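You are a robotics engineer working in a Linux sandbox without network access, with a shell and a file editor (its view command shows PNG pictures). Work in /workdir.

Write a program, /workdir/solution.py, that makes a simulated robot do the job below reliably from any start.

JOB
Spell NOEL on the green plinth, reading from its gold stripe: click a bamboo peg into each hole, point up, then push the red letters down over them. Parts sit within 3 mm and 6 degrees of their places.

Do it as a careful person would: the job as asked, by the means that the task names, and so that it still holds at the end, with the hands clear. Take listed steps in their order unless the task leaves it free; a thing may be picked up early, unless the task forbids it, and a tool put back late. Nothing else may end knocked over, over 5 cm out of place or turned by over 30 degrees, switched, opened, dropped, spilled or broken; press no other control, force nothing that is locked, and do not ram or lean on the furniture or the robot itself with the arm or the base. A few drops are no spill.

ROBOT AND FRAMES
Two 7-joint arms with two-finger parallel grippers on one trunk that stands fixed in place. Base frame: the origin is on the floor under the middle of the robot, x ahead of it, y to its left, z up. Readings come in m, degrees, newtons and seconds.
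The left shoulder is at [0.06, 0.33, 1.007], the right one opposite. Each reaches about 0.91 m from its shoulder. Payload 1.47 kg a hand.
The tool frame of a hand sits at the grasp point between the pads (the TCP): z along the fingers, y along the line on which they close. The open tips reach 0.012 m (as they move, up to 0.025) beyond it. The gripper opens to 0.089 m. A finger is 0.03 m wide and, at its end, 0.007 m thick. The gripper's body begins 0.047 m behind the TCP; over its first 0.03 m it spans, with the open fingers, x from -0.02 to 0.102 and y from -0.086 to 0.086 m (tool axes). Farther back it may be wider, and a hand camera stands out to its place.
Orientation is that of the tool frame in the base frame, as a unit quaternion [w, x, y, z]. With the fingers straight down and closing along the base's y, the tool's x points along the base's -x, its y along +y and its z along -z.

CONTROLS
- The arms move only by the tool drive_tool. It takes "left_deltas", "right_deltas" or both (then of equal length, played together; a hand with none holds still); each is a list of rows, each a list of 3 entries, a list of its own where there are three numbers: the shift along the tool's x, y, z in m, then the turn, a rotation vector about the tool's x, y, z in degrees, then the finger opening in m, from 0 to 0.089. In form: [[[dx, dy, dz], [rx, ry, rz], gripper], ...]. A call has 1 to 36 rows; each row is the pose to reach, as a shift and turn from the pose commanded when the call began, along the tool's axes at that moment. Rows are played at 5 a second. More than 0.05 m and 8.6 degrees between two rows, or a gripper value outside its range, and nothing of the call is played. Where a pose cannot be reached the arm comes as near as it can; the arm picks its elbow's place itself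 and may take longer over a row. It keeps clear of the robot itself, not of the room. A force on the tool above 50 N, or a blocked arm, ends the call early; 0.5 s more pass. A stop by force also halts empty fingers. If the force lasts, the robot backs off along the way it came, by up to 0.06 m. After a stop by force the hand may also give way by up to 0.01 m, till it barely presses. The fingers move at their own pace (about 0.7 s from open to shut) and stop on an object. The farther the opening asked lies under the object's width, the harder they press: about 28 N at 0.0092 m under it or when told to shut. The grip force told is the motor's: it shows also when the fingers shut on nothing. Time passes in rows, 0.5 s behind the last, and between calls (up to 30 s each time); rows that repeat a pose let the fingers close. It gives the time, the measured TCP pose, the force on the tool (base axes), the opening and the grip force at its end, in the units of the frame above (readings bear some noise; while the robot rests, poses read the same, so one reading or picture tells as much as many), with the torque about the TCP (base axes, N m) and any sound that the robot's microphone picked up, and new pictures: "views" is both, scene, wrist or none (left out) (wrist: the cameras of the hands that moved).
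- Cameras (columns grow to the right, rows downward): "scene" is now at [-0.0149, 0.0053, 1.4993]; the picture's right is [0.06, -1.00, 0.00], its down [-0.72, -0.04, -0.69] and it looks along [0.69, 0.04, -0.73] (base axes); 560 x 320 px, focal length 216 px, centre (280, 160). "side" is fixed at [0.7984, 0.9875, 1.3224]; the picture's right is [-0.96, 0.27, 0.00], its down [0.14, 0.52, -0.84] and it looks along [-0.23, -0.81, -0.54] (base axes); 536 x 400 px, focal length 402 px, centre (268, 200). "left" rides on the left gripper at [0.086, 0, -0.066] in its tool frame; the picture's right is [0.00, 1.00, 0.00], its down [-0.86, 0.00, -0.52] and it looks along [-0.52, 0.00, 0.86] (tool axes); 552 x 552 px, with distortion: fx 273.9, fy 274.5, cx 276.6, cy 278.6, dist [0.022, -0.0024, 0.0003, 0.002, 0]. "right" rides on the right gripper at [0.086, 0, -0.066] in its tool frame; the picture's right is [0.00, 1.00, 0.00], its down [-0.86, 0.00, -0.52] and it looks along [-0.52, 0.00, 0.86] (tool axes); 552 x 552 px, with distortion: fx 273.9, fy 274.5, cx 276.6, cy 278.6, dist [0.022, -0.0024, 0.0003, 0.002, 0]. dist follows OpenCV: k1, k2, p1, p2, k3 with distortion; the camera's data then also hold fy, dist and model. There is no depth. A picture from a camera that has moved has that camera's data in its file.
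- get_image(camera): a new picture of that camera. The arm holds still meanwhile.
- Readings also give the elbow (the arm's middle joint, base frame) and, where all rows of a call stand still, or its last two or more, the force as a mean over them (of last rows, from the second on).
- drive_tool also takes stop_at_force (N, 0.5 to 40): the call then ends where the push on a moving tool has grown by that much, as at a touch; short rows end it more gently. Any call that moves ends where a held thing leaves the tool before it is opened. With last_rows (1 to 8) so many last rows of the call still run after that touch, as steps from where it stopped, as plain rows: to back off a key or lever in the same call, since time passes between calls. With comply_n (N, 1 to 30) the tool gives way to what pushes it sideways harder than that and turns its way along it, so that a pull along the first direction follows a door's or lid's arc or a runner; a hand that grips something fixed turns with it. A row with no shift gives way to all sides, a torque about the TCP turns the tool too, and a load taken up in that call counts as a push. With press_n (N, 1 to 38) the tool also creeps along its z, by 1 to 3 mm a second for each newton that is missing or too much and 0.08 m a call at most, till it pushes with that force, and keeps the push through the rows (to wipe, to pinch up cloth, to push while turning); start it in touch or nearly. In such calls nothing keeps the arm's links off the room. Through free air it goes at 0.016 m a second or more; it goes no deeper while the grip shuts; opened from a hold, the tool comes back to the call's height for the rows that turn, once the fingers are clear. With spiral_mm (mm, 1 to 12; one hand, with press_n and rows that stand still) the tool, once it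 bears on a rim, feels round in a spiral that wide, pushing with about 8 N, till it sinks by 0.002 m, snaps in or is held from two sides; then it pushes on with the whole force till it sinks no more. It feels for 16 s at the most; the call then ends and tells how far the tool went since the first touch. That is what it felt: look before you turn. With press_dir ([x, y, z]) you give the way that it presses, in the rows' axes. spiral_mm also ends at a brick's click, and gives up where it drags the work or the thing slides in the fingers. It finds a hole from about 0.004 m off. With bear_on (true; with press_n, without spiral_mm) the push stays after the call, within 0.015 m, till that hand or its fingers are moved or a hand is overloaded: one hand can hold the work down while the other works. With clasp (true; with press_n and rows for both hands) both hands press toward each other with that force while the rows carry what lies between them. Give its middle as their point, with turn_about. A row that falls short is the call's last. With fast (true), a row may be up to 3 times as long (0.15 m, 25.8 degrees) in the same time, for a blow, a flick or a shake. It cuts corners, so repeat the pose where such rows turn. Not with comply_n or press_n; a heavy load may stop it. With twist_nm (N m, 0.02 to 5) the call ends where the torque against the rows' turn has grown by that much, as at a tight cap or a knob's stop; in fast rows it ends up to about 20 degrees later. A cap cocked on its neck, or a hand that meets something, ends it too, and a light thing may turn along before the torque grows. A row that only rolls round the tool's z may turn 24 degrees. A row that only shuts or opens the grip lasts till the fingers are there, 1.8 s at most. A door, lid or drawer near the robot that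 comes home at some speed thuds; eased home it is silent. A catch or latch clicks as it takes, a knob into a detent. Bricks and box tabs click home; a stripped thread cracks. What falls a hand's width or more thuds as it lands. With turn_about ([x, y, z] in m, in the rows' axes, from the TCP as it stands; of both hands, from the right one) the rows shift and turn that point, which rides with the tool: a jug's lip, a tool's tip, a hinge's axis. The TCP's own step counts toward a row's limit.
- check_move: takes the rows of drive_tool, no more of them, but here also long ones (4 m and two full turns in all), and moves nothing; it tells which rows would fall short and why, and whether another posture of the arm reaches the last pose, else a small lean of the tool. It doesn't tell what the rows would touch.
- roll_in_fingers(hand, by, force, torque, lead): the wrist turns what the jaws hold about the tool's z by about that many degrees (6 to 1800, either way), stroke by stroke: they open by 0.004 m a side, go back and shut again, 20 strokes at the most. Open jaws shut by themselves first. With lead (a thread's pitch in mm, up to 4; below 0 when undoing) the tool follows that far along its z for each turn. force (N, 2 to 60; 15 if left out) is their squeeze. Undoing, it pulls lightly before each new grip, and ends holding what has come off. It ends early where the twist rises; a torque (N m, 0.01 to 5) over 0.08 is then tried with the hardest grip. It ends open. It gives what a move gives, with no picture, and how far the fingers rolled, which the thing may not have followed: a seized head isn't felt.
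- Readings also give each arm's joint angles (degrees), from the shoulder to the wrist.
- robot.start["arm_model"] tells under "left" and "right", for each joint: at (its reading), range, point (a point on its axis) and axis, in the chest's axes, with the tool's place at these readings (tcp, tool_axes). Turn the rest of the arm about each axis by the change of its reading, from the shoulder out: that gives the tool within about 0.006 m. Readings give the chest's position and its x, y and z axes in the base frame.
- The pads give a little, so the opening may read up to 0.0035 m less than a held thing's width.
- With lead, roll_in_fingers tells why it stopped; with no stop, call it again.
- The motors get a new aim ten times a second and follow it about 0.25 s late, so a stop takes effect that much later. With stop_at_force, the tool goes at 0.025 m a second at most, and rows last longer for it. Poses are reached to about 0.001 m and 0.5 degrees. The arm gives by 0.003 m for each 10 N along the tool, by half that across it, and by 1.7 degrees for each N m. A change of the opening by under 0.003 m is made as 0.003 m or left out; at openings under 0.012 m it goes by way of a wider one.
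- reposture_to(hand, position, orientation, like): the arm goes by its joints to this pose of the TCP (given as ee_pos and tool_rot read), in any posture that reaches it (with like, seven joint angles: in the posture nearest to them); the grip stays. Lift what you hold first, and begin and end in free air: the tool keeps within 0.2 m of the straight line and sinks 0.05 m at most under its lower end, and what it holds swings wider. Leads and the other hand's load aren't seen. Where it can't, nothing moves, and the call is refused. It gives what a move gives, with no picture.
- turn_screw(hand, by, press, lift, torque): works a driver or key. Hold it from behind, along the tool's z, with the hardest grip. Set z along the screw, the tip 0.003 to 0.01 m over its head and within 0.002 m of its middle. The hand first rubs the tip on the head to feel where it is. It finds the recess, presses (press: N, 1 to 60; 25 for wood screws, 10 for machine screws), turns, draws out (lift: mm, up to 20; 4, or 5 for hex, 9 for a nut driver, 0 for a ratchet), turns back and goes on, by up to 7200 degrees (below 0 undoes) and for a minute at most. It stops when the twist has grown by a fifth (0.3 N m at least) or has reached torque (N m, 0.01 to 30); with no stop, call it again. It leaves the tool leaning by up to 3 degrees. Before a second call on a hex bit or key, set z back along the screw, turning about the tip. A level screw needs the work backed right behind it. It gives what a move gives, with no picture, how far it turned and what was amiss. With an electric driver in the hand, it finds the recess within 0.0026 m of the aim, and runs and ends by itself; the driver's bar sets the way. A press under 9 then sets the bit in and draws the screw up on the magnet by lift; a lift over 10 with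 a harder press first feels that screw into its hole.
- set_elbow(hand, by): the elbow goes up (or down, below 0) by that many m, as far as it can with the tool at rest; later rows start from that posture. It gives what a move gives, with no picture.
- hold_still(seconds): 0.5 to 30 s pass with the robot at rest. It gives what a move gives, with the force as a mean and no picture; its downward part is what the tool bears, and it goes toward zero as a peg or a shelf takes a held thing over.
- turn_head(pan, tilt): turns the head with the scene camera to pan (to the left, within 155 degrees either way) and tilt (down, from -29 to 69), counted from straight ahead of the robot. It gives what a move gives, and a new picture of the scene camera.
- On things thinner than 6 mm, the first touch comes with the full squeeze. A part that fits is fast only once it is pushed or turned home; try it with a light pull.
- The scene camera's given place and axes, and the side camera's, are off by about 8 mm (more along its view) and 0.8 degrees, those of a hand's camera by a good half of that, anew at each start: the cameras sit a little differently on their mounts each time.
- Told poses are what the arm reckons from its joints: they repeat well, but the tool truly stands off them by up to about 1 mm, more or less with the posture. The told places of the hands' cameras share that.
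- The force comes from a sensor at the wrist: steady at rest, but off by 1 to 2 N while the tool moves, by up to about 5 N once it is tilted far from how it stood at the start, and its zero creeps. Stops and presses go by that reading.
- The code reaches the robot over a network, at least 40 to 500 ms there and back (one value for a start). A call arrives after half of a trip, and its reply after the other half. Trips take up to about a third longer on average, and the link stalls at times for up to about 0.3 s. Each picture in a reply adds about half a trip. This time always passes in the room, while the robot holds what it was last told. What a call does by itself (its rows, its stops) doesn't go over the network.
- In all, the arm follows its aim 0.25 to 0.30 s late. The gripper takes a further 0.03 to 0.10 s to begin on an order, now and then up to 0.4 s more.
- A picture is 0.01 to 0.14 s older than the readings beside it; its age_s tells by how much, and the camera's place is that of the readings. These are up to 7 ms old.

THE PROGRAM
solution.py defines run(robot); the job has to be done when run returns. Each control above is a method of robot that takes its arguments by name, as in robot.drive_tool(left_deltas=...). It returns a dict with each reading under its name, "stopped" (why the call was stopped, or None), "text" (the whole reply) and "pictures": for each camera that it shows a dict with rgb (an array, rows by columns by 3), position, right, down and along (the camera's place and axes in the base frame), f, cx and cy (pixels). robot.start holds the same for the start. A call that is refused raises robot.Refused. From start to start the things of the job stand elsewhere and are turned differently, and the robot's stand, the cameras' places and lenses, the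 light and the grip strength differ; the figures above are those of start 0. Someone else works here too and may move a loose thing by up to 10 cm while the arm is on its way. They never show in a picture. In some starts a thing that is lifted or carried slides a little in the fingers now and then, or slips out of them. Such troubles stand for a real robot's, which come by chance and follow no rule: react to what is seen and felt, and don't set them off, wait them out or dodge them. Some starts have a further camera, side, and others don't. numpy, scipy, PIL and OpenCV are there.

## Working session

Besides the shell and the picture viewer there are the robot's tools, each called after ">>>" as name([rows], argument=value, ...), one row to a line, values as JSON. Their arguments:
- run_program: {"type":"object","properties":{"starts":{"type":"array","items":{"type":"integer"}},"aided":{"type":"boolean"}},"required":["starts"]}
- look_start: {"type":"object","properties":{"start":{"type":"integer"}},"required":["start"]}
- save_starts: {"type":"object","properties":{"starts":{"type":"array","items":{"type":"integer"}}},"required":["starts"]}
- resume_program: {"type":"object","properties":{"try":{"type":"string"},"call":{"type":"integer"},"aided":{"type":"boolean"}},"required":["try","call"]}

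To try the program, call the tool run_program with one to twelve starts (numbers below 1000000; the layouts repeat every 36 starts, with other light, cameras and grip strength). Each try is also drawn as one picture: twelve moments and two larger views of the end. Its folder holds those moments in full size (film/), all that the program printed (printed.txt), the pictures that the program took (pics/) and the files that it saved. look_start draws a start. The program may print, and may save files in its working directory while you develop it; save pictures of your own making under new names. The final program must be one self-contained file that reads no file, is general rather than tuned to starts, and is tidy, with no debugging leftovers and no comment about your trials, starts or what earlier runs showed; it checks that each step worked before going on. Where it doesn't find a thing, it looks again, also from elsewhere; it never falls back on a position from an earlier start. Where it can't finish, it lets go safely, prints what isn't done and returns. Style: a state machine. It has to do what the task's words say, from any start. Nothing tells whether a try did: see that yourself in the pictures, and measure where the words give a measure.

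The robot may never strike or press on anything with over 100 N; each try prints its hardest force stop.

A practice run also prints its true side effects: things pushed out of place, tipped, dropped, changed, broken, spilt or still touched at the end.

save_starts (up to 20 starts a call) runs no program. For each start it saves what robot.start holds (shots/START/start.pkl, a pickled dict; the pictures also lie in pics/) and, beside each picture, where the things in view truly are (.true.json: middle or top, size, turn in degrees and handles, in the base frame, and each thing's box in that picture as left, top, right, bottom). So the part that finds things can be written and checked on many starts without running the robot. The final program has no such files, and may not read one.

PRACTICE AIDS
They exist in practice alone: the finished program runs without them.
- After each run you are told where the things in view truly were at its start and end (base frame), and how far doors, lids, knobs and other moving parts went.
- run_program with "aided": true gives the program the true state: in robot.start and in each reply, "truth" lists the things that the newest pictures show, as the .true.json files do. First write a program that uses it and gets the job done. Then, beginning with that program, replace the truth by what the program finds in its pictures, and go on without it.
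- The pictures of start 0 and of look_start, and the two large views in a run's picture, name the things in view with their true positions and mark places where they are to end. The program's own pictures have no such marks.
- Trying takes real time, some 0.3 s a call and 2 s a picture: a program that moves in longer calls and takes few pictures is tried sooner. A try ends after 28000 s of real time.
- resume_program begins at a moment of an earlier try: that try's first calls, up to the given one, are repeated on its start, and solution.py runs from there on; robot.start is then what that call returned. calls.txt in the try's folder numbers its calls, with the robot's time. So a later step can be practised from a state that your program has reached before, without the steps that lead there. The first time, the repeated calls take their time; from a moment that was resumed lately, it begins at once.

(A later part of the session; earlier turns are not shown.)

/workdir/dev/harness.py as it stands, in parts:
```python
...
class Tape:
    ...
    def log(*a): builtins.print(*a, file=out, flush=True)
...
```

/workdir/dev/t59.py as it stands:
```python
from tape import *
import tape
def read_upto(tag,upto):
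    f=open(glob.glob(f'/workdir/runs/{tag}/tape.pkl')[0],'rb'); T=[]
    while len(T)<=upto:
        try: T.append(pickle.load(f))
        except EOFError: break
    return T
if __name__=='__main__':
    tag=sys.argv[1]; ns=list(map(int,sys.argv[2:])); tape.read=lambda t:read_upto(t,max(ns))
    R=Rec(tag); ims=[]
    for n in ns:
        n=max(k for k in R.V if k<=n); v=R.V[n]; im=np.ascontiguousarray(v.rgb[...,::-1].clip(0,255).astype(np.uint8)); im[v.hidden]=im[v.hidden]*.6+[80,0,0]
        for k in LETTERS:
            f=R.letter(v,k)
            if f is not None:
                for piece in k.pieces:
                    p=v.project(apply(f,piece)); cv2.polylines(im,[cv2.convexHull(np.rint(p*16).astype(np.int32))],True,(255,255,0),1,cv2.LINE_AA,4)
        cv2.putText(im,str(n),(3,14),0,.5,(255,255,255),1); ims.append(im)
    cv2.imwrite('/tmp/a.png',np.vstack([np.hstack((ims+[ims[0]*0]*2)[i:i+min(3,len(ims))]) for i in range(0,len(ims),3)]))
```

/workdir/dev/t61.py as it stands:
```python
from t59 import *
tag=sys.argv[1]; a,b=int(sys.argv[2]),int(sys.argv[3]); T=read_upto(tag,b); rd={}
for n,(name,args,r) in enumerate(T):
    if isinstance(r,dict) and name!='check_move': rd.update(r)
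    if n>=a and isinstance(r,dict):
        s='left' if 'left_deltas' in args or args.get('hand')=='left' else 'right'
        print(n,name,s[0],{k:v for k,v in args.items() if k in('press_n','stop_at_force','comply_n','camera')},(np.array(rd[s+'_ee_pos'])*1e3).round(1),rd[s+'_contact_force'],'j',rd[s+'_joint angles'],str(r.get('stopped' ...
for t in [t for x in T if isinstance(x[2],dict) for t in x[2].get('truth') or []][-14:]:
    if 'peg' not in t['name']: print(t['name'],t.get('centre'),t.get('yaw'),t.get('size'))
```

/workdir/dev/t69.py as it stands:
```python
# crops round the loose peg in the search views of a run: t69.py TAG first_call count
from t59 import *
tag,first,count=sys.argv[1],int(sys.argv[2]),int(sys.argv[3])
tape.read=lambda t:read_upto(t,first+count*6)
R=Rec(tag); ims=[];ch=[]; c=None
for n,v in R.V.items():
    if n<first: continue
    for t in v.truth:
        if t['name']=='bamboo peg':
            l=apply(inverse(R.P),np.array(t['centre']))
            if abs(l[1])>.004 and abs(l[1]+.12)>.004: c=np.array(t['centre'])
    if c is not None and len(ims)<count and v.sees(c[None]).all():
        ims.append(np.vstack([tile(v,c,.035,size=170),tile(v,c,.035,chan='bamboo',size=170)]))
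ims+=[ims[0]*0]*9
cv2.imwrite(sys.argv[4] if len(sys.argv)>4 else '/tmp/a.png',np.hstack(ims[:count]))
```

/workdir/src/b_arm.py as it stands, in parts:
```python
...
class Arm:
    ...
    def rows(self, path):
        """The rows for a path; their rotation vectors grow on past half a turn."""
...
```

>>> run_program(starts=[1,2,3,4,7,8,9,14,16,17,20,28], aided=true)

```text
start 1: the program ran to its end; ended at 584 s after 345 calls; force stops 0; side effects: none; picture: runs/036_start1/film.png
truly, at the start (base frame, m): tall letter n middle [0.724, -0.32, 0.807], turned 9.0 degrees; tall letter o middle [0.692, 0.259, 0.807], turned 171.0 degrees; tall letter e middle [0.606, -0.282, 0.807], turned 152.0 degrees; tall letter l middle [0.584, 0.381, 0.807], turned 149.0 degrees; bamboo peg middle [0.625, 0.15, 0.771], turned -90.0 degrees; bamboo peg middle [0.625, 0.11, 0.771], turned -90.0 degrees; bamboo peg middle [0.625, 0.07, 0.771], turned -90.0 degrees; bamboo peg middle [0.625, 0.03, 0.771], turned -90.0 degrees; bamboo peg middle [0.625, -0.01, 0.771], turned -90.0 degrees; bamboo peg middle [0.625, -0.05, 0.771], turned -90.0 degrees; bamboo peg middle [0.625, -0.09, 0.771], turned -90.0 degrees
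truly, at the end (base frame, m): tall letter n middle [0.724, -0.32, 0.807], turned 9.0 degrees; tall letter o middle [0.692, 0.259, 0.807], turned 171.0 degrees; tall letter e middle [0.606, -0.282, 0.807], turned 152.0 degrees; tall letter l middle [0.584, 0.381, 0.807], turned 149.0 degrees; bamboo peg middle [0.744, 0.179, 0.776], turned -70.0 degrees; bamboo peg middle [0.744, 0.129, 0.776], turned -88.0 degrees; bamboo peg middle [0.744, 0.072, 0.776], turned -68.0 degrees; bamboo peg middle [0.744, -0.111, 0.776], turned -79.0 degrees; bamboo peg middle [0.744, 0.01, 0.776], turned -91.0 degrees; bamboo peg middle [0.744, -0.022, 0.777], turned -103.0 degrees; bamboo peg middle [0.744, -0.07, 0.776], turned -90.0 degrees
truly, parts that move: second pink pin box lid turns from 0 (shut) to 95 (open) degrees: -0 at the start, -0 to -0 on the way, -0 at the end
t=584 calls=345 CARRY: forced drop | CARRY: the left hand did not get there (out of reach) | Not done: the N is not on its pegs; the O is not on its pegs; the E is not on its pegs; the L is not on its pe

start 2: the program ran to its end; ended at 513 s after 315 calls; force stops 0; side effects: none; picture: runs/036_start2/film.png
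truly, at the start (base frame, m): tall letter n middle [0.488, -0.346, 0.807], turned 132.0 degrees; tall letter o middle [0.561, 0.326, 0.807], turned 79.0 degrees; tall letter e middle [0.625, -0.249, 0.807], turned -139.0 degrees; tall letter l middle [0.552, 0.243, 0.807], turned 174.0 degrees; bamboo peg middle [0.475, 0.1, 0.771], turned -90.0 degrees; bamboo peg middle [0.475, 0.06, 0.771], turned -90.0 degrees; bamboo peg middle [0.475, 0.02, 0.771], turned -90.0 degrees; bamboo peg middle [0.475, -0.02, 0.771], turned -90.0 degrees; bamboo peg middle [0.475, -0.06, 0.771], turned -90.0 degrees; bamboo peg middle [0.475, -0.1, 0.771], turned -90.0 degrees; bamboo peg middle [0.475, -0.14, 0.771], turned -90.0 degrees; sign plinth middle [0.595, -0.02, 0.764], turned -90.0 degrees; sign kit board middle [0.535, -0.02, 0.752], turned -90.0 degrees; foam letter b middle [0.783, -0.044, 0.761], turned 171.0 degrees; number one template middle [0.803, 0.166, 0.74], turned -90.0 degrees; set square middle [0.786, 0.091, 0.741], turned -178.0 degrees
truly, at the end (base frame, m): tall letter n middle [0.488, -0.346, 0.807], turned 132.0 degrees; tall letter o middle [0.561, 0.326, 0.807], turned 79.0 degrees; tall letter e middle [0.625, -0.249, 0.807], turned -139.0 degrees; tall letter l middle [0.552, 0.243, 0.807], turned 174.0 degrees; bamboo peg middle [0.594, 0.129, 0.776], turned -90.0 degrees; bamboo peg middle [0.594, 0.079, 0.776], turned -90.0 degrees; bamboo peg middle [0.594, 0.022, 0.776], turned -100.0 degrees; bamboo peg middle [0.594, -0.161, 0.776], turned 163.0 degrees; bamboo peg middle [0.594, -0.04, 0.776], turned -91.0 degrees; bamboo peg middle [0.594, -0.072, 0.776], turned -90.0 degrees; bamboo peg middle [0.594, -0.12, 0.776], turned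 -90.0 degrees
truly, parts that move: second pink pin box lid turns from 0 (shut) to 95 (open) degrees: -0 at the start, -0 to -0 on the way, -0 at the end
t=513 calls=315 CARRY: forced drop | CARRY: forced drop | The peg is not where it was. | Not done: the N is not on its pegs; the O is not on its pegs; the E is not on its pegs; the L is not on its pe

start 3: the program ran to its end; ended at 636 s after 324 calls; force stops 0; side effects: none; picture: runs/036_start3/film.png
truly, at the start (base frame, m): tall letter n middle [0.54, -0.29, 0.807], turned -107.0 degrees; tall letter o middle [0.686, 0.391, 0.807], turned -52.0 degrees; tall letter e middle [0.647, -0.29, 0.807], turned -50.0 degrees; tall letter l middle [0.586, 0.301, 0.807], turned -95.0 degrees; bamboo peg middle [0.525, 0.15, 0.771], turned -90.0 degrees; bamboo peg middle [0.525, 0.11, 0.771], turned -90.0 degrees; bamboo peg middle [0.525, 0.07, 0.771], turned -90.0 degrees; bamboo peg middle [0.525, 0.03, 0.771], turned -90.0 degrees; bamboo peg middle [0.525, -0.01, 0.771], turned -90.0 degrees; bamboo peg middle [0.525, -0.05, 0.771], turned -90.0 degrees; bamboo peg middle [0.525, -0.09, 0.771], turned -90.0 degrees; sign kit board middle [0.585, 0.03, 0.752], turned -90.0 degrees; sign plinth middle [0.645, 0.03, 0.764], turned -90.0 degrees
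truly, at the end (base frame, m): tall letter n middle [0.54, -0.29, 0.807], turned -107.0 degrees; tall letter o middle [0.686, 0.391, 0.807], turned -52.0 degrees; tall letter e middle [0.647, -0.29, 0.807], turned -50.0 degrees; tall letter l middle [0.586, 0.301, 0.807], turned -95.0 degrees; bamboo peg middle [0.646, 0.179, 0.776], turned -88.0 degrees; bamboo peg middle [0.646, 0.129, 0.776], turned -88.0 degrees; bamboo peg middle [0.646, 0.072, 0.776], turned -168.0 degrees; bamboo peg middle [0.544, 0.076, 0.756], turned 180.0 degrees; bamboo peg middle [0.646, -0.022, 0.776], turned -90.0 degrees; bamboo peg middle [0.646, -0.07, 0.776], turned -90.0 degrees; bamboo peg middle [0.646, -0.111, 0.776], turned -91.0 degrees
truly, parts that move: second pink pin box lid turns from 0 (shut) to 95 (open) degrees: -0 at the start, -0 to -0 on the way, -0 at the end; first yellow pin box lid turns from 0 (shut) to 95 (open) degrees: -0 at the start, -0 to -0 on the way, -0 at the end
t=636 calls=324 CARRY: forced drop | CARRY: forced drop | The peg is not where it was. | Not done: no peg is clicked into hole 4; the N is not on its pegs; the O is not on its pegs; the E is not on i

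start 4: the program ran to its end; ended at 605 s after 350 calls; force stops 0; side effects: none; picture: runs/036_start4/film.png
truly, at the start (base frame, m): tall letter n middle [0.441, 0.011, 0.807], turned -166.0 degrees; tall letter o middle [0.587, 0.404, 0.807], turned 41.0 degrees; tall letter e middle [0.569, -0.058, 0.807], turned 18.0 degrees; tall letter l middle [0.601, 0.472, 0.807], turned 9.0 degrees; bamboo peg middle [0.475, 0.3, 0.771], turned -90.0 degrees; bamboo peg middle [0.475, 0.26, 0.771], turned -90.0 degrees; bamboo peg middle [0.475, 0.22, 0.771], turned -90.0 degrees; bamboo peg middle [0.475, 0.18, 0.771], turned -90.0 degrees; bamboo peg middle [0.475, 0.14, 0.771], turned -90.0 degrees; bamboo peg middle [0.475, 0.1, 0.771], turned -90.0 degrees; bamboo peg middle [0.475, 0.06, 0.771], turned -90.0 degrees; sign kit board middle [0.535, 0.18, 0.752], turned -90.0 degrees; sign plinth middle [0.595, 0.18, 0.764], turned -90.0 degrees
truly, at the end (base frame, m): tall letter n middle [0.441, 0.011, 0.807], turned -166.0 degrees; tall letter o middle [0.587, 0.404, 0.807], turned 41.0 degrees; tall letter e middle [0.569, -0.058, 0.807], turned 18.0 degrees; tall letter l middle [0.601, 0.472, 0.807], turned 9.0 degrees; bamboo peg middle [0.596, 0.328, 0.776], turned -75.0 degrees; bamboo peg middle [0.596, 0.278, 0.776], turned -89.0 degrees; bamboo peg middle [0.596, 0.221, 0.776], turned -153.0 degrees; bamboo peg middle [0.596, 0.159, 0.776], turned -143.0 degrees; bamboo peg middle [0.596, 0.127, 0.776], turned -88.0 degrees; bamboo peg middle [0.596, 0.079, 0.776], turned -88.0 degrees; bamboo peg middle [0.596, 0.038, 0.776], turned -89.0 degrees
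t=605 calls=350 CARRY: forced drop | CARRY: forced drop | Not done: the N is not on its pegs; the O is not on its pegs; the E is not on its pegs; the L is not on its pe

start 7: the program ran to its end; ended at 636 s after 347 calls; force stops 0; side effects: none; picture: runs/036_start7/film.png
truly, at the start (base frame, m): tall letter n middle [0.47, 0.16, 0.807], turned 82.0 degrees; tall letter o middle [0.682, 0.457, 0.807], turned 72.0 degrees; tall letter e middle [0.665, -0.047, 0.807], turned -166.0 degrees; tall letter l middle [0.53, 0.472, 0.807], turned -19.0 degrees; bamboo peg middle [0.525, 0.3, 0.771], turned -90.0 degrees; bamboo peg middle [0.525, 0.26, 0.771], turned -90.0 degrees; bamboo peg middle [0.525, 0.22, 0.771], turned -90.0 degrees; bamboo peg middle [0.525, 0.18, 0.771], turned -90.0 degrees; bamboo peg middle [0.525, 0.14, 0.771], turned -90.0 degrees; bamboo peg middle [0.525, 0.1, 0.771], turned -90.0 degrees; bamboo peg middle [0.525, 0.06, 0.771], turned -90.0 degrees; sign kit board middle [0.585, 0.18, 0.752], turned -90.0 degrees; sign plinth middle [0.645, 0.18, 0.764], turned -90.0 degrees
truly, at the end (base frame, m): tall letter n middle [0.47, 0.16, 0.807], turned 82.0 degrees; tall letter o middle [0.682, 0.457, 0.807], turned 72.0 degrees; tall letter e middle [0.665, -0.047, 0.807], turned -166.0 degrees; tall letter l middle [0.53, 0.472, 0.807], turned -19.0 degrees; bamboo peg middle [0.645, 0.329, 0.776], turned -90.0 degrees; bamboo peg middle [0.645, 0.279, 0.776], turned -89.0 degrees; bamboo peg middle [0.644, 0.039, 0.776], turned -107.0 degrees; bamboo peg middle [0.644, 0.08, 0.776], turned -62.0 degrees; bamboo peg middle [0.645, 0.222, 0.776], turned -87.0 degrees; bamboo peg middle [0.644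, 0.16, 0.776], turned -85.0 degrees; bamboo peg middle [0.644, 0.128, 0.776], turned -74.0 degrees
t=636 calls=347 CARRY: forced drop | CARRY: forced drop | Not done: the N is not on its pegs; the O is not on its pegs; the E is not on its pegs; the L is not on its pe

start 8: the program ran to its end; ended at 576 s after 345 calls; force stops 0; side effects: none; picture: runs/036_start8/film.png
truly, at the start (base frame, m): tall letter n middle [0.493, -0.049, 0.807], turned -139.0 degrees; tall letter o middle [0.469, 0.479, 0.807], turned 91.0 degrees; tall letter e middle [0.664, -0.1, 0.807], turned 130.0 degrees; tall letter l middle [0.535, 0.494, 0.807], turned 75.0 degrees; bamboo peg middle [0.525, 0.3, 0.771], turned -90.0 degrees; bamboo peg middle [0.525, 0.26, 0.771], turned -90.0 degrees; bamboo peg middle [0.525, 0.22, 0.771], turned -90.0 degrees; bamboo peg middle [0.525, 0.18, 0.771], turned -90.0 degrees; bamboo peg middle [0.525, 0.14, 0.771], turned -90.0 degrees; bamboo peg middle [0.525, 0.1, 0.771], turned -90.0 degrees; bamboo peg middle [0.525, 0.06, 0.771], turned -90.0 degrees; sign kit board middle [0.585, 0.18, 0.752], turned -90.0 degrees; sign plinth middle [0.645, 0.18, 0.764], turned -90.0 degrees
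truly, at the end (base frame, m): tall letter n middle [0.493, -0.049, 0.807], turned -139.0 degrees; tall letter o middle [0.469, 0.479, 0.807], turned 91.0 degrees; tall letter e middle [0.664, -0.1, 0.807], turned 130.0 degrees; tall letter l middle [0.535, 0.494, 0.807], turned 75.0 degrees; bamboo peg middle [0.646, 0.329, 0.776], turned -91.0 degrees; bamboo peg middle [0.645, 0.279, 0.776], turned -89.0 degrees; bamboo peg middle [0.645, 0.222, 0.776], turned -130.0 degrees; bamboo peg middle [0.645, 0.16, 0.776], turned -39.0 degrees; bamboo peg middle [0.645, 0.128, 0.776], turned -88.0 degrees; bamboo peg middle [0.645, 0.08, 0.776], turned -88.0 degrees; bamboo peg middle [0.645, 0.039, 0.776], turned -89.0 degrees
t=576 calls=345 CARRY: forced drop | CARRY: forced drop | Not done: the N is not on its pegs; the O is not on its pegs; the E is not on its pegs; the L is not on its pe

start 9: the program ran to its end; ended at 653 s after 389 calls; force stops 0; side effects: none; picture: runs/036_start9/film.png
truly, at the start (base frame, m): tall letter n middle [0.544, -0.202, 0.807], turned -53.0 degrees; tall letter o middle [0.74, 0.248, 0.807], turned -19.0 degrees; tall letter e middle [0.656, -0.231, 0.807], turned 171.0 degrees; tall letter l middle [0.56, 0.288, 0.807], turned 171.0 degrees; bamboo peg middle [0.575, 0.15, 0.771], turned -90.0 degrees; bamboo peg middle [0.575, 0.11, 0.771], turned -90.0 degrees; bamboo peg middle [0.575, 0.07, 0.771], turned -90.0 degrees; bamboo peg middle [0.575, 0.03, 0.771], turned -90.0 degrees; bamboo peg middle [0.575, -0.01, 0.771], turned -90.0 degrees; bamboo peg middle [0.575, -0.05, 0.771], turned -90.0 degrees; bamboo peg middle [0.575, -0.09, 0.771], turned -90.0 degrees; sign kit board middle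 [0.635, 0.03, 0.752], turned -90.0 degrees; sign plinth middle [0.695, 0.03, 0.764], turned -90.0 degrees; foam number three middle [0.908, -0.255, 0.762], turned 114.0 degrees; round template middle [0.904, -0.238, 0.74], turned -90.0 degrees
truly, at the end (base frame, m): tall letter n middle [0.544, -0.202, 0.807], turned -53.0 degrees; tall letter o middle [0.74, 0.248, 0.807], turned -19.0 degrees; tall letter e middle [0.656, -0.231, 0.807], turned 171.0 degrees; tall letter l middle [0.56, 0.288, 0.807], turned 171.0 degrees; bamboo peg middle [0.696, 0.178, 0.776], turned -84.0 degrees; bamboo peg middle [0.696, 0.128, 0.776], turned -89.0 degrees; bamboo peg middle [0.696, 0.071, 0.776], turned -80.0 degrees; bamboo peg middle [0.696, -0.112, 0.776], turned 169.0 degrees; bamboo peg middle [0.696, 0.009, 0.776], turned -92.0 degrees; bamboo peg middle [0.696, -0.023, 0.776], turned -89.0 degrees; bamboo peg middle [0.696, -0.071, 0.776], turned -74.0 degrees
truly, parts that move: second pink pin box lid turns from 0 (shut) to 95 (open) degrees: -0 at the start, -0 to -0 on the way, -0 at the end
t=653 calls=389 CARRY: forced drop | CARRY: forced drop | Not done: the N is not on its pegs; the O is not on its pegs; the E is not on its pegs; the L is not on its pe

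start 14: the program ran to its end; ended at 821 s after 380 calls; force stops 0; side effects: none; picture: runs/036_start14/film.png
truly, at the start (base frame, m): tall letter n middle [0.546, -0.24, 0.807], turned 149.0 degrees; tall letter o middle [0.459, 0.292, 0.807], turned -11.0 degrees; tall letter e middle [0.527, -0.316, 0.807], turned -146.0 degrees; tall letter l middle [0.566, 0.222, 0.807], turned 117.0 degrees; bamboo peg middle [0.475, 0.1, 0.771], turned -90.0 degrees; bamboo peg middle [0.475, 0.06, 0.771], turned -90.0 degrees; bamboo peg middle [0.475, 0.02, 0.771], turned -90.0 degrees; bamboo peg middle [0.475, -0.02, 0.771], turned -90.0 degrees; bamboo peg middle [0.475, -0.06, 0.771], turned -90.0 degrees; bamboo peg middle [0.475, -0.1, 0.771], turned -90.0 degrees; bamboo peg middle [0.475, -0.14, 0.771], turned -90.0 degrees; sign kit board middle [0.535, -0.02, 0.752], turned -90.0 degrees; sign plinth middle [0.595, -0.02, 0.764], turned -90.0 degrees; letter x template middle [0.729, 0.343, 0.741], turned -90.0 degrees
truly, at the end (base frame, m): tall letter n middle [0.546, -0.24, 0.807], turned 149.0 degrees; tall letter o middle [0.459, 0.292, 0.807], turned -11.0 degrees; tall letter e middle [0.527, -0.316, 0.807], turned -146.0 degrees; tall letter l middle [0.566, 0.222, 0.807], turned 117.0 degrees; bamboo peg middle [0.596, 0.128, 0.776], turned -73.0 degrees; bamboo peg middle [0.596, 0.078, 0.776], turned -90.0 degrees; bamboo peg middle [0.596, 0.021, 0.776], turned -81.0 degrees; bamboo peg middle [0.596, -0.162, 0.776], turned -42.0 degrees; bamboo peg middle [0.596, -0.041, 0.776], turned -90.0 degrees; bamboo peg middle [0.596, -0.073, 0.776], turned -90.0 degrees; bamboo peg middle [0.596, -0.121, 0.776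], turned -91.0 degrees
truly, parts that move: second pink pin box lid turns from 0 (shut) to 95 (open) degrees: -0 at the start, -0 to -0 on the way, -0 at the end
t=821 calls=380 CARRY: forced drop | CARRY: forced drop | The peg is not where it was. | Not done: the N is not on its pegs; the O is not on its pegs; the E is not on its pegs; the L is not on its pe

start 16: the program ran to its end; ended at 653 s after 355 calls; force stops 0; side effects: none; picture: runs/036_start16/film.png
truly, at the start (base frame, m): tall letter n middle [0.551, -0.051, 0.807], turned 95.0 degrees; tall letter o middle [0.573, 0.408, 0.807], turned -164.0 degrees; tall letter e middle [0.538, -0.164, 0.807], turned -5.0 degrees; tall letter l middle [0.53, 0.5, 0.807], turned -50.0 degrees; bamboo peg middle [0.525, 0.3, 0.771], turned -90.0 degrees; bamboo peg middle [0.525, 0.26, 0.771], turned -90.0 degrees; bamboo peg middle [0.525, 0.22, 0.771], turned -90.0 degrees; bamboo peg middle [0.525, 0.18, 0.771], turned -90.0 degrees; bamboo peg middle [0.525, 0.14, 0.771], turned -90.0 degrees; bamboo peg middle [0.525, 0.1, 0.771], turned -90.0 degrees; bamboo peg middle [0.525, 0.06, 0.771], turned -90.0 degrees; sign kit board middle [0.585, 0.18, 0.752], turned -90.0 degrees; sign plinth middle [0.645, 0.18, 0.764], turned -90.0 degrees
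truly, at the end (base frame, m): tall letter n middle [0.551, -0.051, 0.807], turned 95.0 degrees; tall letter o middle [0.573, 0.408, 0.807], turned -164.0 degrees; tall letter e middle [0.538, -0.164, 0.807], turned -5.0 degrees; tall letter l middle [0.53, 0.5, 0.807], turned -49.0 degrees; bamboo peg middle [0.646, 0.329, 0.776], turned -104.0 degrees; bamboo peg middle [0.645, 0.279, 0.776], turned -103.0 degrees; bamboo peg middle [0.645, 0.222, 0.776], turned -59.0 degrees; bamboo peg middle [0.644, 0.039, 0.776], turned -36.0 degrees; bamboo peg middle [0.645, 0.16, 0.776], turned -90.0 degrees; bamboo peg middle [0.645, 0.128, 0.776], turned -89.0 degrees; bamboo peg middle [0.644, 0.08, 0.776], turned -89.0 degrees
t=653 calls=355 CARRY: forced drop | CARRY: forced drop | Not done: the N is not on its pegs; the O is not on its pegs; the E is not on its pegs; the L is not on its pe

start 17: the program ran to its end; ended at 681 s after 357 calls; force stops 0; side effects: none; picture: runs/036_start17/film.png
truly, at the start (base frame, m): tall letter n middle [0.554, -0.312, 0.807], turned 85.0 degrees; tall letter o middle [0.498, 0.28, 0.807], turned -172.0 degrees; tall letter e middle [0.697, -0.256, 0.807], turned -33.0 degrees; tall letter l middle [0.527, 0.383, 0.807], turned -110.0 degrees; bamboo peg middle [0.525, 0.15, 0.771], turned -90.0 degrees; bamboo peg middle [0.525, 0.11, 0.771], turned -90.0 degrees; bamboo peg middle [0.525, 0.07, 0.771], turned -90.0 degrees; bamboo peg middle [0.525, 0.03, 0.771], turned -90.0 degrees; bamboo peg middle [0.525, -0.01, 0.771], turned -90.0 degrees; bamboo peg middle [0.525, -0.05, 0.771], turned -90.0 degrees; bamboo peg middle [0.525, -0.09, 0.771], turned -90.0 degrees; sign kit board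 middle [0.585, 0.03, 0.752], turned -90.0 degrees; sign plinth middle [0.645, 0.03, 0.764], turned -90.0 degrees
truly, at the end (base frame, m): tall letter n middle [0.554, -0.312, 0.807], turned 85.0 degrees; tall letter o middle [0.498, 0.28, 0.807], turned -172.0 degrees; tall letter e middle [0.697, -0.256, 0.807], turned -33.0 degrees; tall letter l middle [0.527, 0.383, 0.807], turned -110.0 degrees; bamboo peg middle [0.644, 0.179, 0.776], turned -85.0 degrees; bamboo peg middle [0.645, 0.129, 0.776], turned -89.0 degrees; bamboo peg middle [0.645, 0.072, 0.776], turned -1.0 degrees; bamboo peg middle [0.645, 0.01, 0.776], turned -61.0 degrees; bamboo peg middle [0.645, -0.022, 0.776], turned -90.0 degrees; bamboo peg middle [0.646, -0.07, 0.776], turned -91.0 degrees; bamboo peg middle [0.646, -0.111, 0.776], turned -91.0 degrees
truly, parts that move: second pink pin box lid turns from 0 (shut) to 95 (open) degrees: -0 at the start, -0 to -0 on the way, -0 at the end
t=681 calls=357 CARRY: forced drop | The peg is not where it was. | CARRY: forced drop | Not done: the N is not on its pegs; the O is not on its pegs; the E is not on its pegs; the L is not on its pe

start 20: the program ran to its end; ended at 1542 s after 639 calls; force stops 0; side effects: none; picture: runs/036_start20/film.png
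truly, at the start (base frame, m): tall letter n middle [0.544, -0.188, 0.807], turned 10.0 degrees; tall letter o middle [0.488, 0.295, 0.807], turned -32.0 degrees; tall letter e middle [0.469, -0.268, 0.807], turned 98.0 degrees; tall letter l middle [0.633, 0.27, 0.807], turned 152.0 degrees; bamboo peg middle [0.475, 0.15, 0.771], turned -90.0 degrees; bamboo peg middle [0.475, 0.11, 0.771], turned -90.0 degrees; bamboo peg middle [0.475, 0.07, 0.771], turned -90.0 degrees; bamboo peg middle [0.475, 0.03, 0.771], turned -90.0 degrees; bamboo peg middle [0.475, -0.01, 0.771], turned -90.0 degrees; bamboo peg middle [0.475, -0.05, 0.771], turned -90.0 degrees; bamboo peg middle [0.475, -0.09, 0.771], turned -90.0 degrees; sign kit board middle [0.535, 0.03, 0.752], turned -90.0 degrees; sign plinth middle [0.595, 0.03, 0.764], turned -90.0 degrees; foam letter b middle [0.783, 0.006, 0.761], turned 171.0 degrees; number one template middle [0.802, 0.216, 0.74], turned -90.0 degrees
truly, at the end (base frame, m): tall letter n middle [0.544, -0.188, 0.807], turned 10.0 degrees; tall letter o middle [0.489, 0.295, 0.807], turned -41.0 degrees; tall letter e middle [0.469, -0.268, 0.807], turned 98.0 degrees; tall letter l middle [0.633, 0.27, 0.807], turned 152.0 degrees; bamboo peg middle [0.595, 0.179, 0.776], turned -88.0 degrees; bamboo peg middle [0.595, 0.129, 0.776], turned -87.0 degrees; bamboo peg middle [0.595, 0.072, 0.776], turned -55.0 degrees; bamboo peg middle [0.604, -0.29, 0.756], turned -29.0 degrees; bamboo peg middle [0.475, -0.01, 0.771], turned -90.0 degrees; bamboo peg middle [0.475, -0.05, 0.771], turned -90.0 degrees; bamboo peg middle [0.475, -0.09, 0.771], turned -90.0 degrees
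truly, parts that move: second pink pin box lid turns from 0 (shut) to 95 (open) degrees: -0 at the start, -0 to -0 on the way, -0 at the end; first yellow pin box lid turns from 0 (shut) to 95 (open) degrees: -0 at the start, -0 to -0 on the way, -0 at the end; first pink pin box lid turns from 0 (shut) to 95 (open) degrees: -0 at the start, -0 to -0 on the way, -0 at the end
t=1542 calls=639 The peg is not where it was. | The peg is not where it was. | The peg is not where it was. | GRIP: the fingers shut to 8 mm | The peg has slid far in the fingers. | The peg has slid far in the fingers. | CARRY: forced drop | Not done: no peg is clicked into hole 4; no peg is clicked into hole 5; no peg is clicked into hole 6; no peg

start 28: the program ran to its end; ended at 568 s after 334 calls; force stops 0; side effects: none; picture: runs/036_start28/film.png
truly, at the start (base frame, m): tall letter n middle [0.547, -0.178, 0.807], turned 176.0 degrees; tall letter o middle [0.47, 0.28, 0.807], turned -89.0 degrees; tall letter e middle [0.698, -0.149, 0.807], turned 5.0 degrees; tall letter l middle [0.499, 0.439, 0.807], turned 4.0 degrees; bamboo peg middle [0.525, 0.25, 0.771], turned -90.0 degrees; bamboo peg middle [0.525, 0.21, 0.771], turned -90.0 degrees; bamboo peg middle [0.525, 0.17, 0.771], turned -90.0 degrees; bamboo peg middle [0.525, 0.13, 0.771], turned -90.0 degrees; bamboo peg middle [0.525, 0.09, 0.771], turned -90.0 degrees; bamboo peg middle [0.525, 0.05, 0.771], turned -90.0 degrees; bamboo peg middle [0.525, 0.01, 0.771], turned -90.0 degrees; sign kit board middle [0.585, 0.13, 0.752], turned -90.0 degrees; sign plinth middle [0.645, 0.13, 0.764], turned -90.0 degrees
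truly, at the end (base frame, m): tall letter n middle [0.547, -0.178, 0.807], turned 176.0 degrees; tall letter o middle [0.47, 0.28, 0.807], turned -89.0 degrees; tall letter e middle [0.698, -0.149, 0.807], turned 5.0 degrees; tall letter l middle [0.499, 0.439, 0.807], turned 4.0 degrees; bamboo peg middle [0.644, 0.278, 0.776], turned -90.0 degrees; bamboo peg middle [0.644, 0.228, 0.776], turned -90.0 degrees; bamboo peg middle [0.644, 0.171, 0.776], turned -63.0 degrees; bamboo peg middle [0.644, 0.109, 0.776], turned -97.0 degrees; bamboo peg middle [0.644, 0.077, 0.776], turned -90.0 degrees; bamboo peg middle [0.645, 0.029, 0.776], turned -89.0 degrees; bamboo peg middle [0.645, -0.012, 0.776], turned -90.0 degrees
t=568 calls=334 CARRY: forced drop | CARRY: forced drop | Not done: the N is not on its pegs; the O is not on its pegs; the E is not on its pegs; the L is not on its pe
```

```bash
cd /workdir; cat > dev/pegflow.sh <<'EOF'
for s in "${@:2}"; do echo == $s; grep -E '!!|loose|MOVE|FIND_PEGS' runs/$1_start$s/log.txt | grep -v -E 'MOVE peg .* from \[-?[0-9]+\.0, (-120|-?0)\.0|CARRY: forced' | awk '/FIND_PEGS/{n++; next} {if(n) printf "(%d finds) ", n; n=0; print}' | sed -E 's/ +/ /g; s/lean [0-9]+ rows.*//; s/the [NOEL] is not on its pegs;?//g; s/MOVE peg//; s/\.[0-9]([],])/\1/g' | uniq | cut -c1-130 | head -${H:-16}; done
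EOF
H=40 bash dev/pegflow.sh 036 3 20; bash dev/pegflow.sh 036 2 14 17 1 9
```

```text
== 3
 !! FORCED DROP peg
(2 finds) loose [-82, -62, -20] heading 113 err [0, -0, 1] tilt 90/90 yaw -157.0
  left W 60/-89 > 29/-80 from [-82, -62, -20] to [-240, -125, 14] 
  left 15/-93 > 15/-91 from [-239, -122, 13] to [-41, 0, 26] 
 !! FORCED DROP peg
(2 finds) loose [-3, -53, -20] heading 85 err [1, -1, 1] tilt 90/90 yaw -5.0
  left W 15/110 > 15/135 from [-3, -53, -20] to [221, -125, -20] 
 !! The peg is not where it was.
(6 finds) loose [-65, -100, -22] heading 92 err [1, 1, 3] tilt 101/90 yaw 180.0
 !! Not done: no peg is clicked into hole 4;    .
== 20
 !! FORCED DROP peg
(2 finds) loose [-89, -98, -21] heading 85 err [-0, -1, 0] tilt 94/90 yaw 176.0
  left W 0/26 > 0/7 from [-89, -98, -20] to [-299, -35, -20] 
 !! GRIP: the fingers shut to 0 mm
(9 finds) loose [-99, -99, -19] heading 91 err [0, -1, 1] tilt 90/90 yaw -179.0
  left W 15/-148 > 15/-116 from [-99, -99, -19] to [-329, -6, -20] 
 !! The peg is not where it was.
(6 finds) loose [-100, -99, -18] heading 90 err [0, -0, 2] tilt 90/90 yaw -179.0
  left W 15/-149 > 15/-116 from [-100, -99, -18] to [-329, -6, -20] 
 !! The peg is not where it was.
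(6 finds) loose [-100, -100, -19] heading 91 err [0, -1, 1] tilt 90/90 yaw -179.0
  left W 15/-148 > 15/-116 from [-100, -100, -19] to [-329, -6, -20] 
 !! The peg is not where it was.
(11 finds) loose [-60, -99, -20] heading -89 err [0, -2, 0] tilt 90/90 yaw -179.0
  right W 15/-48 > 15/-42 from [-60, -99, -20] to [296, 0, -20] 
 !! GRIP: the fingers shut to 8 mm
(2 finds) loose [-80, -76, -21] heading 8 err [0, -1, 2] tilt 119/119 yaw -111.0
  left W 0/-146 > 30/-106 from [-80, -76, -21] to [-336, 19, -20] 
  left W 40/49 > 50/97 from [-336, 21, -20] to [-240, -35, 14] 
  left 14/31 > 15/38 from [-238, -36, 14] to [-41, 0, 26] 
 !! The peg has slid far in the fingers.
(2 finds) loose [-319, -34, 14] heading 91 err [1, -0, 1] tilt 0/0
  left 15/5 > 15/10 from [-319, -34, 14] to [-41, 0, 26] 
  left 15/12 > 15/10 from [-320, -34, 14] to [-41, 0, 26] 
  left 15/17 > 15/24 from [-320, -34, 14] to [-41, 0, 26] 
 !! The peg has slid far in the fingers.
(2 finds) loose [-319, -33, 14] heading 101 err [0, -1, 1] tilt 0/0
  left 14/-5 > 15/-3 from [-319, -33, 14] to [-41, 0, 26] 
 !! FORCED DROP peg
(2 finds) loose [62, -44, -20] heading -86 err [-0, 0, 0] tilt 90/90 yaw 4.0
  right W 0/150 > 0/145 from [62, -44, -20] to [336, 0, -20] 
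 !! TIME CAP
 !! Not done: no peg is clicked into hole 4; no peg is clicked into hole 5; no peg is clicked into hole 6; no peg is clicked into 
== 2
 !! FORCED DROP peg
(2 finds) loose [-46, -47, 14] heading 161 err [0, 0, 0] tilt 0/0
  left 14/42 > 15/42 from [-46, -47, 14] to [-41, 0, 26] 
 !! FORCED DROP peg
(2 finds) loose [53, -54, -20] heading -107 err [-0, -0, 0] tilt 91/90 yaw -17.0
  right W 0/132 > 0/125 from [53, -54, -20] to [-221, -125, -20] 
 !! The peg is not where it was.
(2 finds) loose [147, -66, -20] heading -107 err [-0, -0, 0] tilt 91/90 yaw 163.0
  right W 50/87 > 39/64 from [147, -66, -20] to [240, -80, 14] 
  right 15/80 > 15/82 from [240, -81, 13] to [142, 0, 26] 
 !! Not done:    .
== 14
 !! FORCED DROP peg
(2 finds) loose [1, -51, -20] heading -100 err [0, -1, 1] tilt 90/90 yaw -10.0
  left W 15/23 > 15/-41 from [1, -51, -20] to [-230, -141, -20] 
  left W 50/88 > 39/86 from [-230, -139, -20] to [-320, 10, 14] 
  left 15/105 > 15/114 from [-329, 7, 13] to [-41, 0, 26] 
  left 15/106 > 15/114 from [-321, 8, 13] to [-41, 0, 26] 
 !! FORCED DROP peg
(2 finds) loose [57, -50, -22] heading -99 err [-0, 1, -0] tilt 94/90 yaw -10.0
  right W 15/-36 > 15/-27 from [57, -50, -20] to [336, 0, -20] 
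 !! The peg is not where it was.
(2 finds) loose [58, -49, -22] heading -99 err [0, 0, -0] tilt 91/90 yaw -10.0
  right W 15/-36 > 15/-27 from [58, -49, -20] to [336, 0, -20] 
  right W 50/91 > 39/93 from [336, 2, -20] to [240, -125, 14] 
  right 15/127 > 15/127 from [235, -127, 13] to [142, 0, 26] 
  right 15/138 > 15/143 from [236, -127, 13] to [142, 0, 26] 
  right 15/145 > 15/143 from [237, -127, 13] to [142, 0, 26] 
== 17
 !! FORCED DROP peg
(2 finds) loose [-87, -35, -20] heading 74 err [1, 0, 0] tilt 90/90 yaw 163.0
  left W 0/23 > 0/22 from [-87, -35, -20] to [-259, 10, -20] 
 !! The peg is not where it was.
(2 finds) loose [-236, -2, -20] heading 17 err [0, 0, -0] tilt 90/90 yaw -73.0
  left W 30/21 > 60/97 from [-236, -2, -20] to [-280, 10, 14] 
  left 14/60 > 15/65 from [-280, 10, 14] to [-41, 0, 26] 
 !! FORCED DROP peg
(2 finds) loose [68, -38, -20] heading -83 err [0, 0, 0] tilt 90/90 yaw 7.0
  left W 0/40 > 0/6 from [68, -38, -20] to [-221, -35, -20] 
  left W 50/110 > 39/87 from [-220, -35, -20] to [-280, 10, 14] 
  left 15/100 > 15/99 from [-285, 9, 13] to [21, 0, 26] 
 !! Not done:    .
== 1
 !! FORCED DROP peg
(2 finds) loose [-38, -43, 13] heading 65 err [-0, -0, 0] tilt 0/0
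  left 29/-139 > 29/-133 from [-38, -43, 13] to [-41, -0, 26] 
 !! FORCED DROP peg
 !! CARRY: the left hand did not get there (out of reach)
(2 finds) loose [64, -32, -20] heading -77 err [0, 0, 0] tilt 90/90 yaw -167.0
  right W 0/153 > 0/36 from [64, -32, -20] to [230, -51, -20] 
  right W 50/-71 > 39/67 from [225, -46, -20] to [240, -80, 14] 
  right 15/128 > 15/128 from [241, -78, 13] to [142, 0, 26] 
 !! Not done:    .
== 9
 !! FORCED DROP peg
(2 finds) loose [-87, -40, -20] heading 80 err [0, 0, -0] tilt 90/90 yaw -10.0
  left W 0/11 > 0/-1 from [-87, -40, -20] to [-339, -35, -20] 
  left W 50/-107 > 39/-81 from [-338, -35, -20] to [-240, -35, 14] 
  left 15/-158 > 15/-139 from [-240, -35, 13] to [-41, 0, 26] 
 !! FORCED DROP peg
(2 finds) loose [64, -54, -19] heading -107 err [-0, -0, 0] tilt 90/90 yaw -18.0
  right W 0/-134 > 0/-122 from [64, -54, -19] to [336, -89, -20] 
  right W 50/87 > 39/-43 from [337, -89, -20] to [320, -125, 14] 
  right 15/-70 > 15/-89 from [319, -124, 13] to [142, 0, 26] 
  right 15/-77 > 15/-89 from [320, -123, 13] to [142, 0, 26] 
  right 15/-83 > 15/-89 from [321, -123, 13] to [142, 0, 26] 
  right 15/-91 > 15/-89 from [321, -123, 13] to [142, 0, 26] 
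  right 15/-83 > 15/-89 from [320, -124, 13] to [142, 0, 26] 
 !! Not done:    .
```

```bash
cd /workdir; grep -n -A42 'from \[-3\.[0-9], -53' runs/036_start3/log.txt | grep -v locate_end | cut -c1-190 | head -30; echo; grep -A150 'from \[-89\.[0-9], -98' runs/036_start20/log.txt | grep -v -E 'locate_end|CHOOSE' | cut -c1-170 | head -36
```

```text
172:    MOVE peg left W 15/110 > 15/135 from [-3.4, -53.2, -20.0] to [221.0, -125.0, -20.0] lean 90 rows 12
173-304s [177] APPROACH
174-    measure peg misfit 1.0 err [46.0, -43.0, 1.3] tilt 90/90 yaw 180.0
175-  !! The peg is not where it was.
176-334s [184] CHOOSE
177-334s [184] FIND_PEGS
178-352s [194] CHOOSE
179-352s [194] FIND_PEGS
196-380s [206] CHOOSE
197-380s [206] FIND_PEGS
214-409s [218] CHOOSE

    MOVE peg left W 0/26 > 0/7 from [-89.5, -98.3, -20.0] to [-299.0, -35.0, -20.0] lean 90 rows 8
228s [120] APPROACH
    measure peg misfit 0.059 err [1.0, -0.2, 0.9] tilt 94/90 yaw 176.0
255s [127] GRIP
    [130] drive_tool {'stopped': 'row 3 (left hand): the force on the tool changed by as much as was asked; the c'}
  !! GRIP: the fingers shut to 0 mm
268s [133] RECOVER
268s [133] FIND_PEGS
286s [143] FIND_PEGS
309s [153] FIND_PEGS
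344s [167] FIND_PEGS
376s [179] FIND_PEGS
403s [189] FIND_PEGS
436s [201] FIND_PEGS
459s [210] FIND_PEGS
492s [222] FIND_PEGS
    loose [-99.9, -99.9, -19.8] heading 91 err [0.3, -1.3, 1.2] tilt 90/90 yaw -179.0
    cpu 12.5
    MOVE peg left W 15/-148 > 15/-116 from [-99.9, -99.9, -19.8] to [-329.5, -6.5, -20.0] lean 90 rows 13
492s [222] APPROACH
    measure peg misfit 0.663 err [5.0, -1.7, 1.2] tilt 90/90 yaw -179.0
  !! The peg is not where it was.
512s [226] FIND_PEGS
540s [238] FIND_PEGS
571s [250] FIND_PEGS
600s [262] FIND_PEGS
638s [274] FIND_PEGS
666s [286] FIND_PEGS
```

```bash
cd /workdir/dev; python3 t69.py 036_start3 184 9 /tmp/a1.png; python3 t69.py 036_start20 120 9 /tmp/a2.png; python3 t69.py 036_start20 200 9 /tmp/a3.png; python3 -c "
import cv2,numpy as np
cv2.imwrite('/tmp/a.png',np.vstack([cv2.imread(f'/tmp/a{i}.png') for i in (1,2,3)]))"; python3 t61.py 036_start20 127 133 | cut -c1-260
```

```text
127 check_move l {} [511.5  99.8 814. ] [0.1, 0.6, -0.1] j [26.5, 19.2, 0.5, 119.4, -0.1, 41.4, 26.7]  
128 drive_tool l {'stop_at_force': 6} [512.2 102.  781.3] [-0.2, 0.4, -0.2] j [26.7, 23.1, 0.0, 120.1, 0.2, 36.8, 29.5]  
129 drive_tool l {'stop_at_force': 2} [506.9 101.5 782.1] [1.3, 1.0, -0.6] j [27.0, 22.3, 0.1, 121.3, 0.1, 36.3, 29.8]  
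130 drive_tool l {'stop_at_force': 2} [506.7 101.5 781.5] [2.0, 0.6, -1.1] j [27.0, 22.4, 0.1, 121.3, 0.1, 36.3, 29.7] row 3 (left hand): the force on the tool changed by as much 
131 drive_tool l {} [507.2  98.9 785. ] [-0.1, -1.9, 5.3] j [26.9, 22.0, 0.3, 121.1, 0.3, 36.5, 29.7]  
132 drive_tool l {} [507.   99.2 785. ] [0.1, 0.6, 0.0] j [26.9, 22.0, 0.3, 121.2, 0.4, 36.5, 29.6]  
133 drive_tool l {} [506.6 101.8 816.7] [0.3, 0.3, -0.4] j [27.0, 18.0, 0.1, 120.7, -0.1, 41.2, 29.9]  
tall letter e [0.469, -0.268, 0.807] 98.0 [0.07, 0.03, 0.11]
tall letter l [0.633, 0.27, 0.807] 152.0 [0.07, 0.03, 0.11]
sign kit board [0.535, 0.03, 0.752] -90.0 [0.74, 0.24, 0.024]
sign plinth [0.595, 0.031, 0.764] -90.0 [0.35, 0.06, 0.024]
foam letter b [0.783, 0.006, 0.761] 171.0 [0.076, 0.049, 0.043]
set square [0.786, 0.141, 0.741] -178.0 [0.162, 0.162, 0.002]
ballpoint pen [0.773, -0.063, 0.744] -180.0 [0.008, 0.009, 0.145]
```

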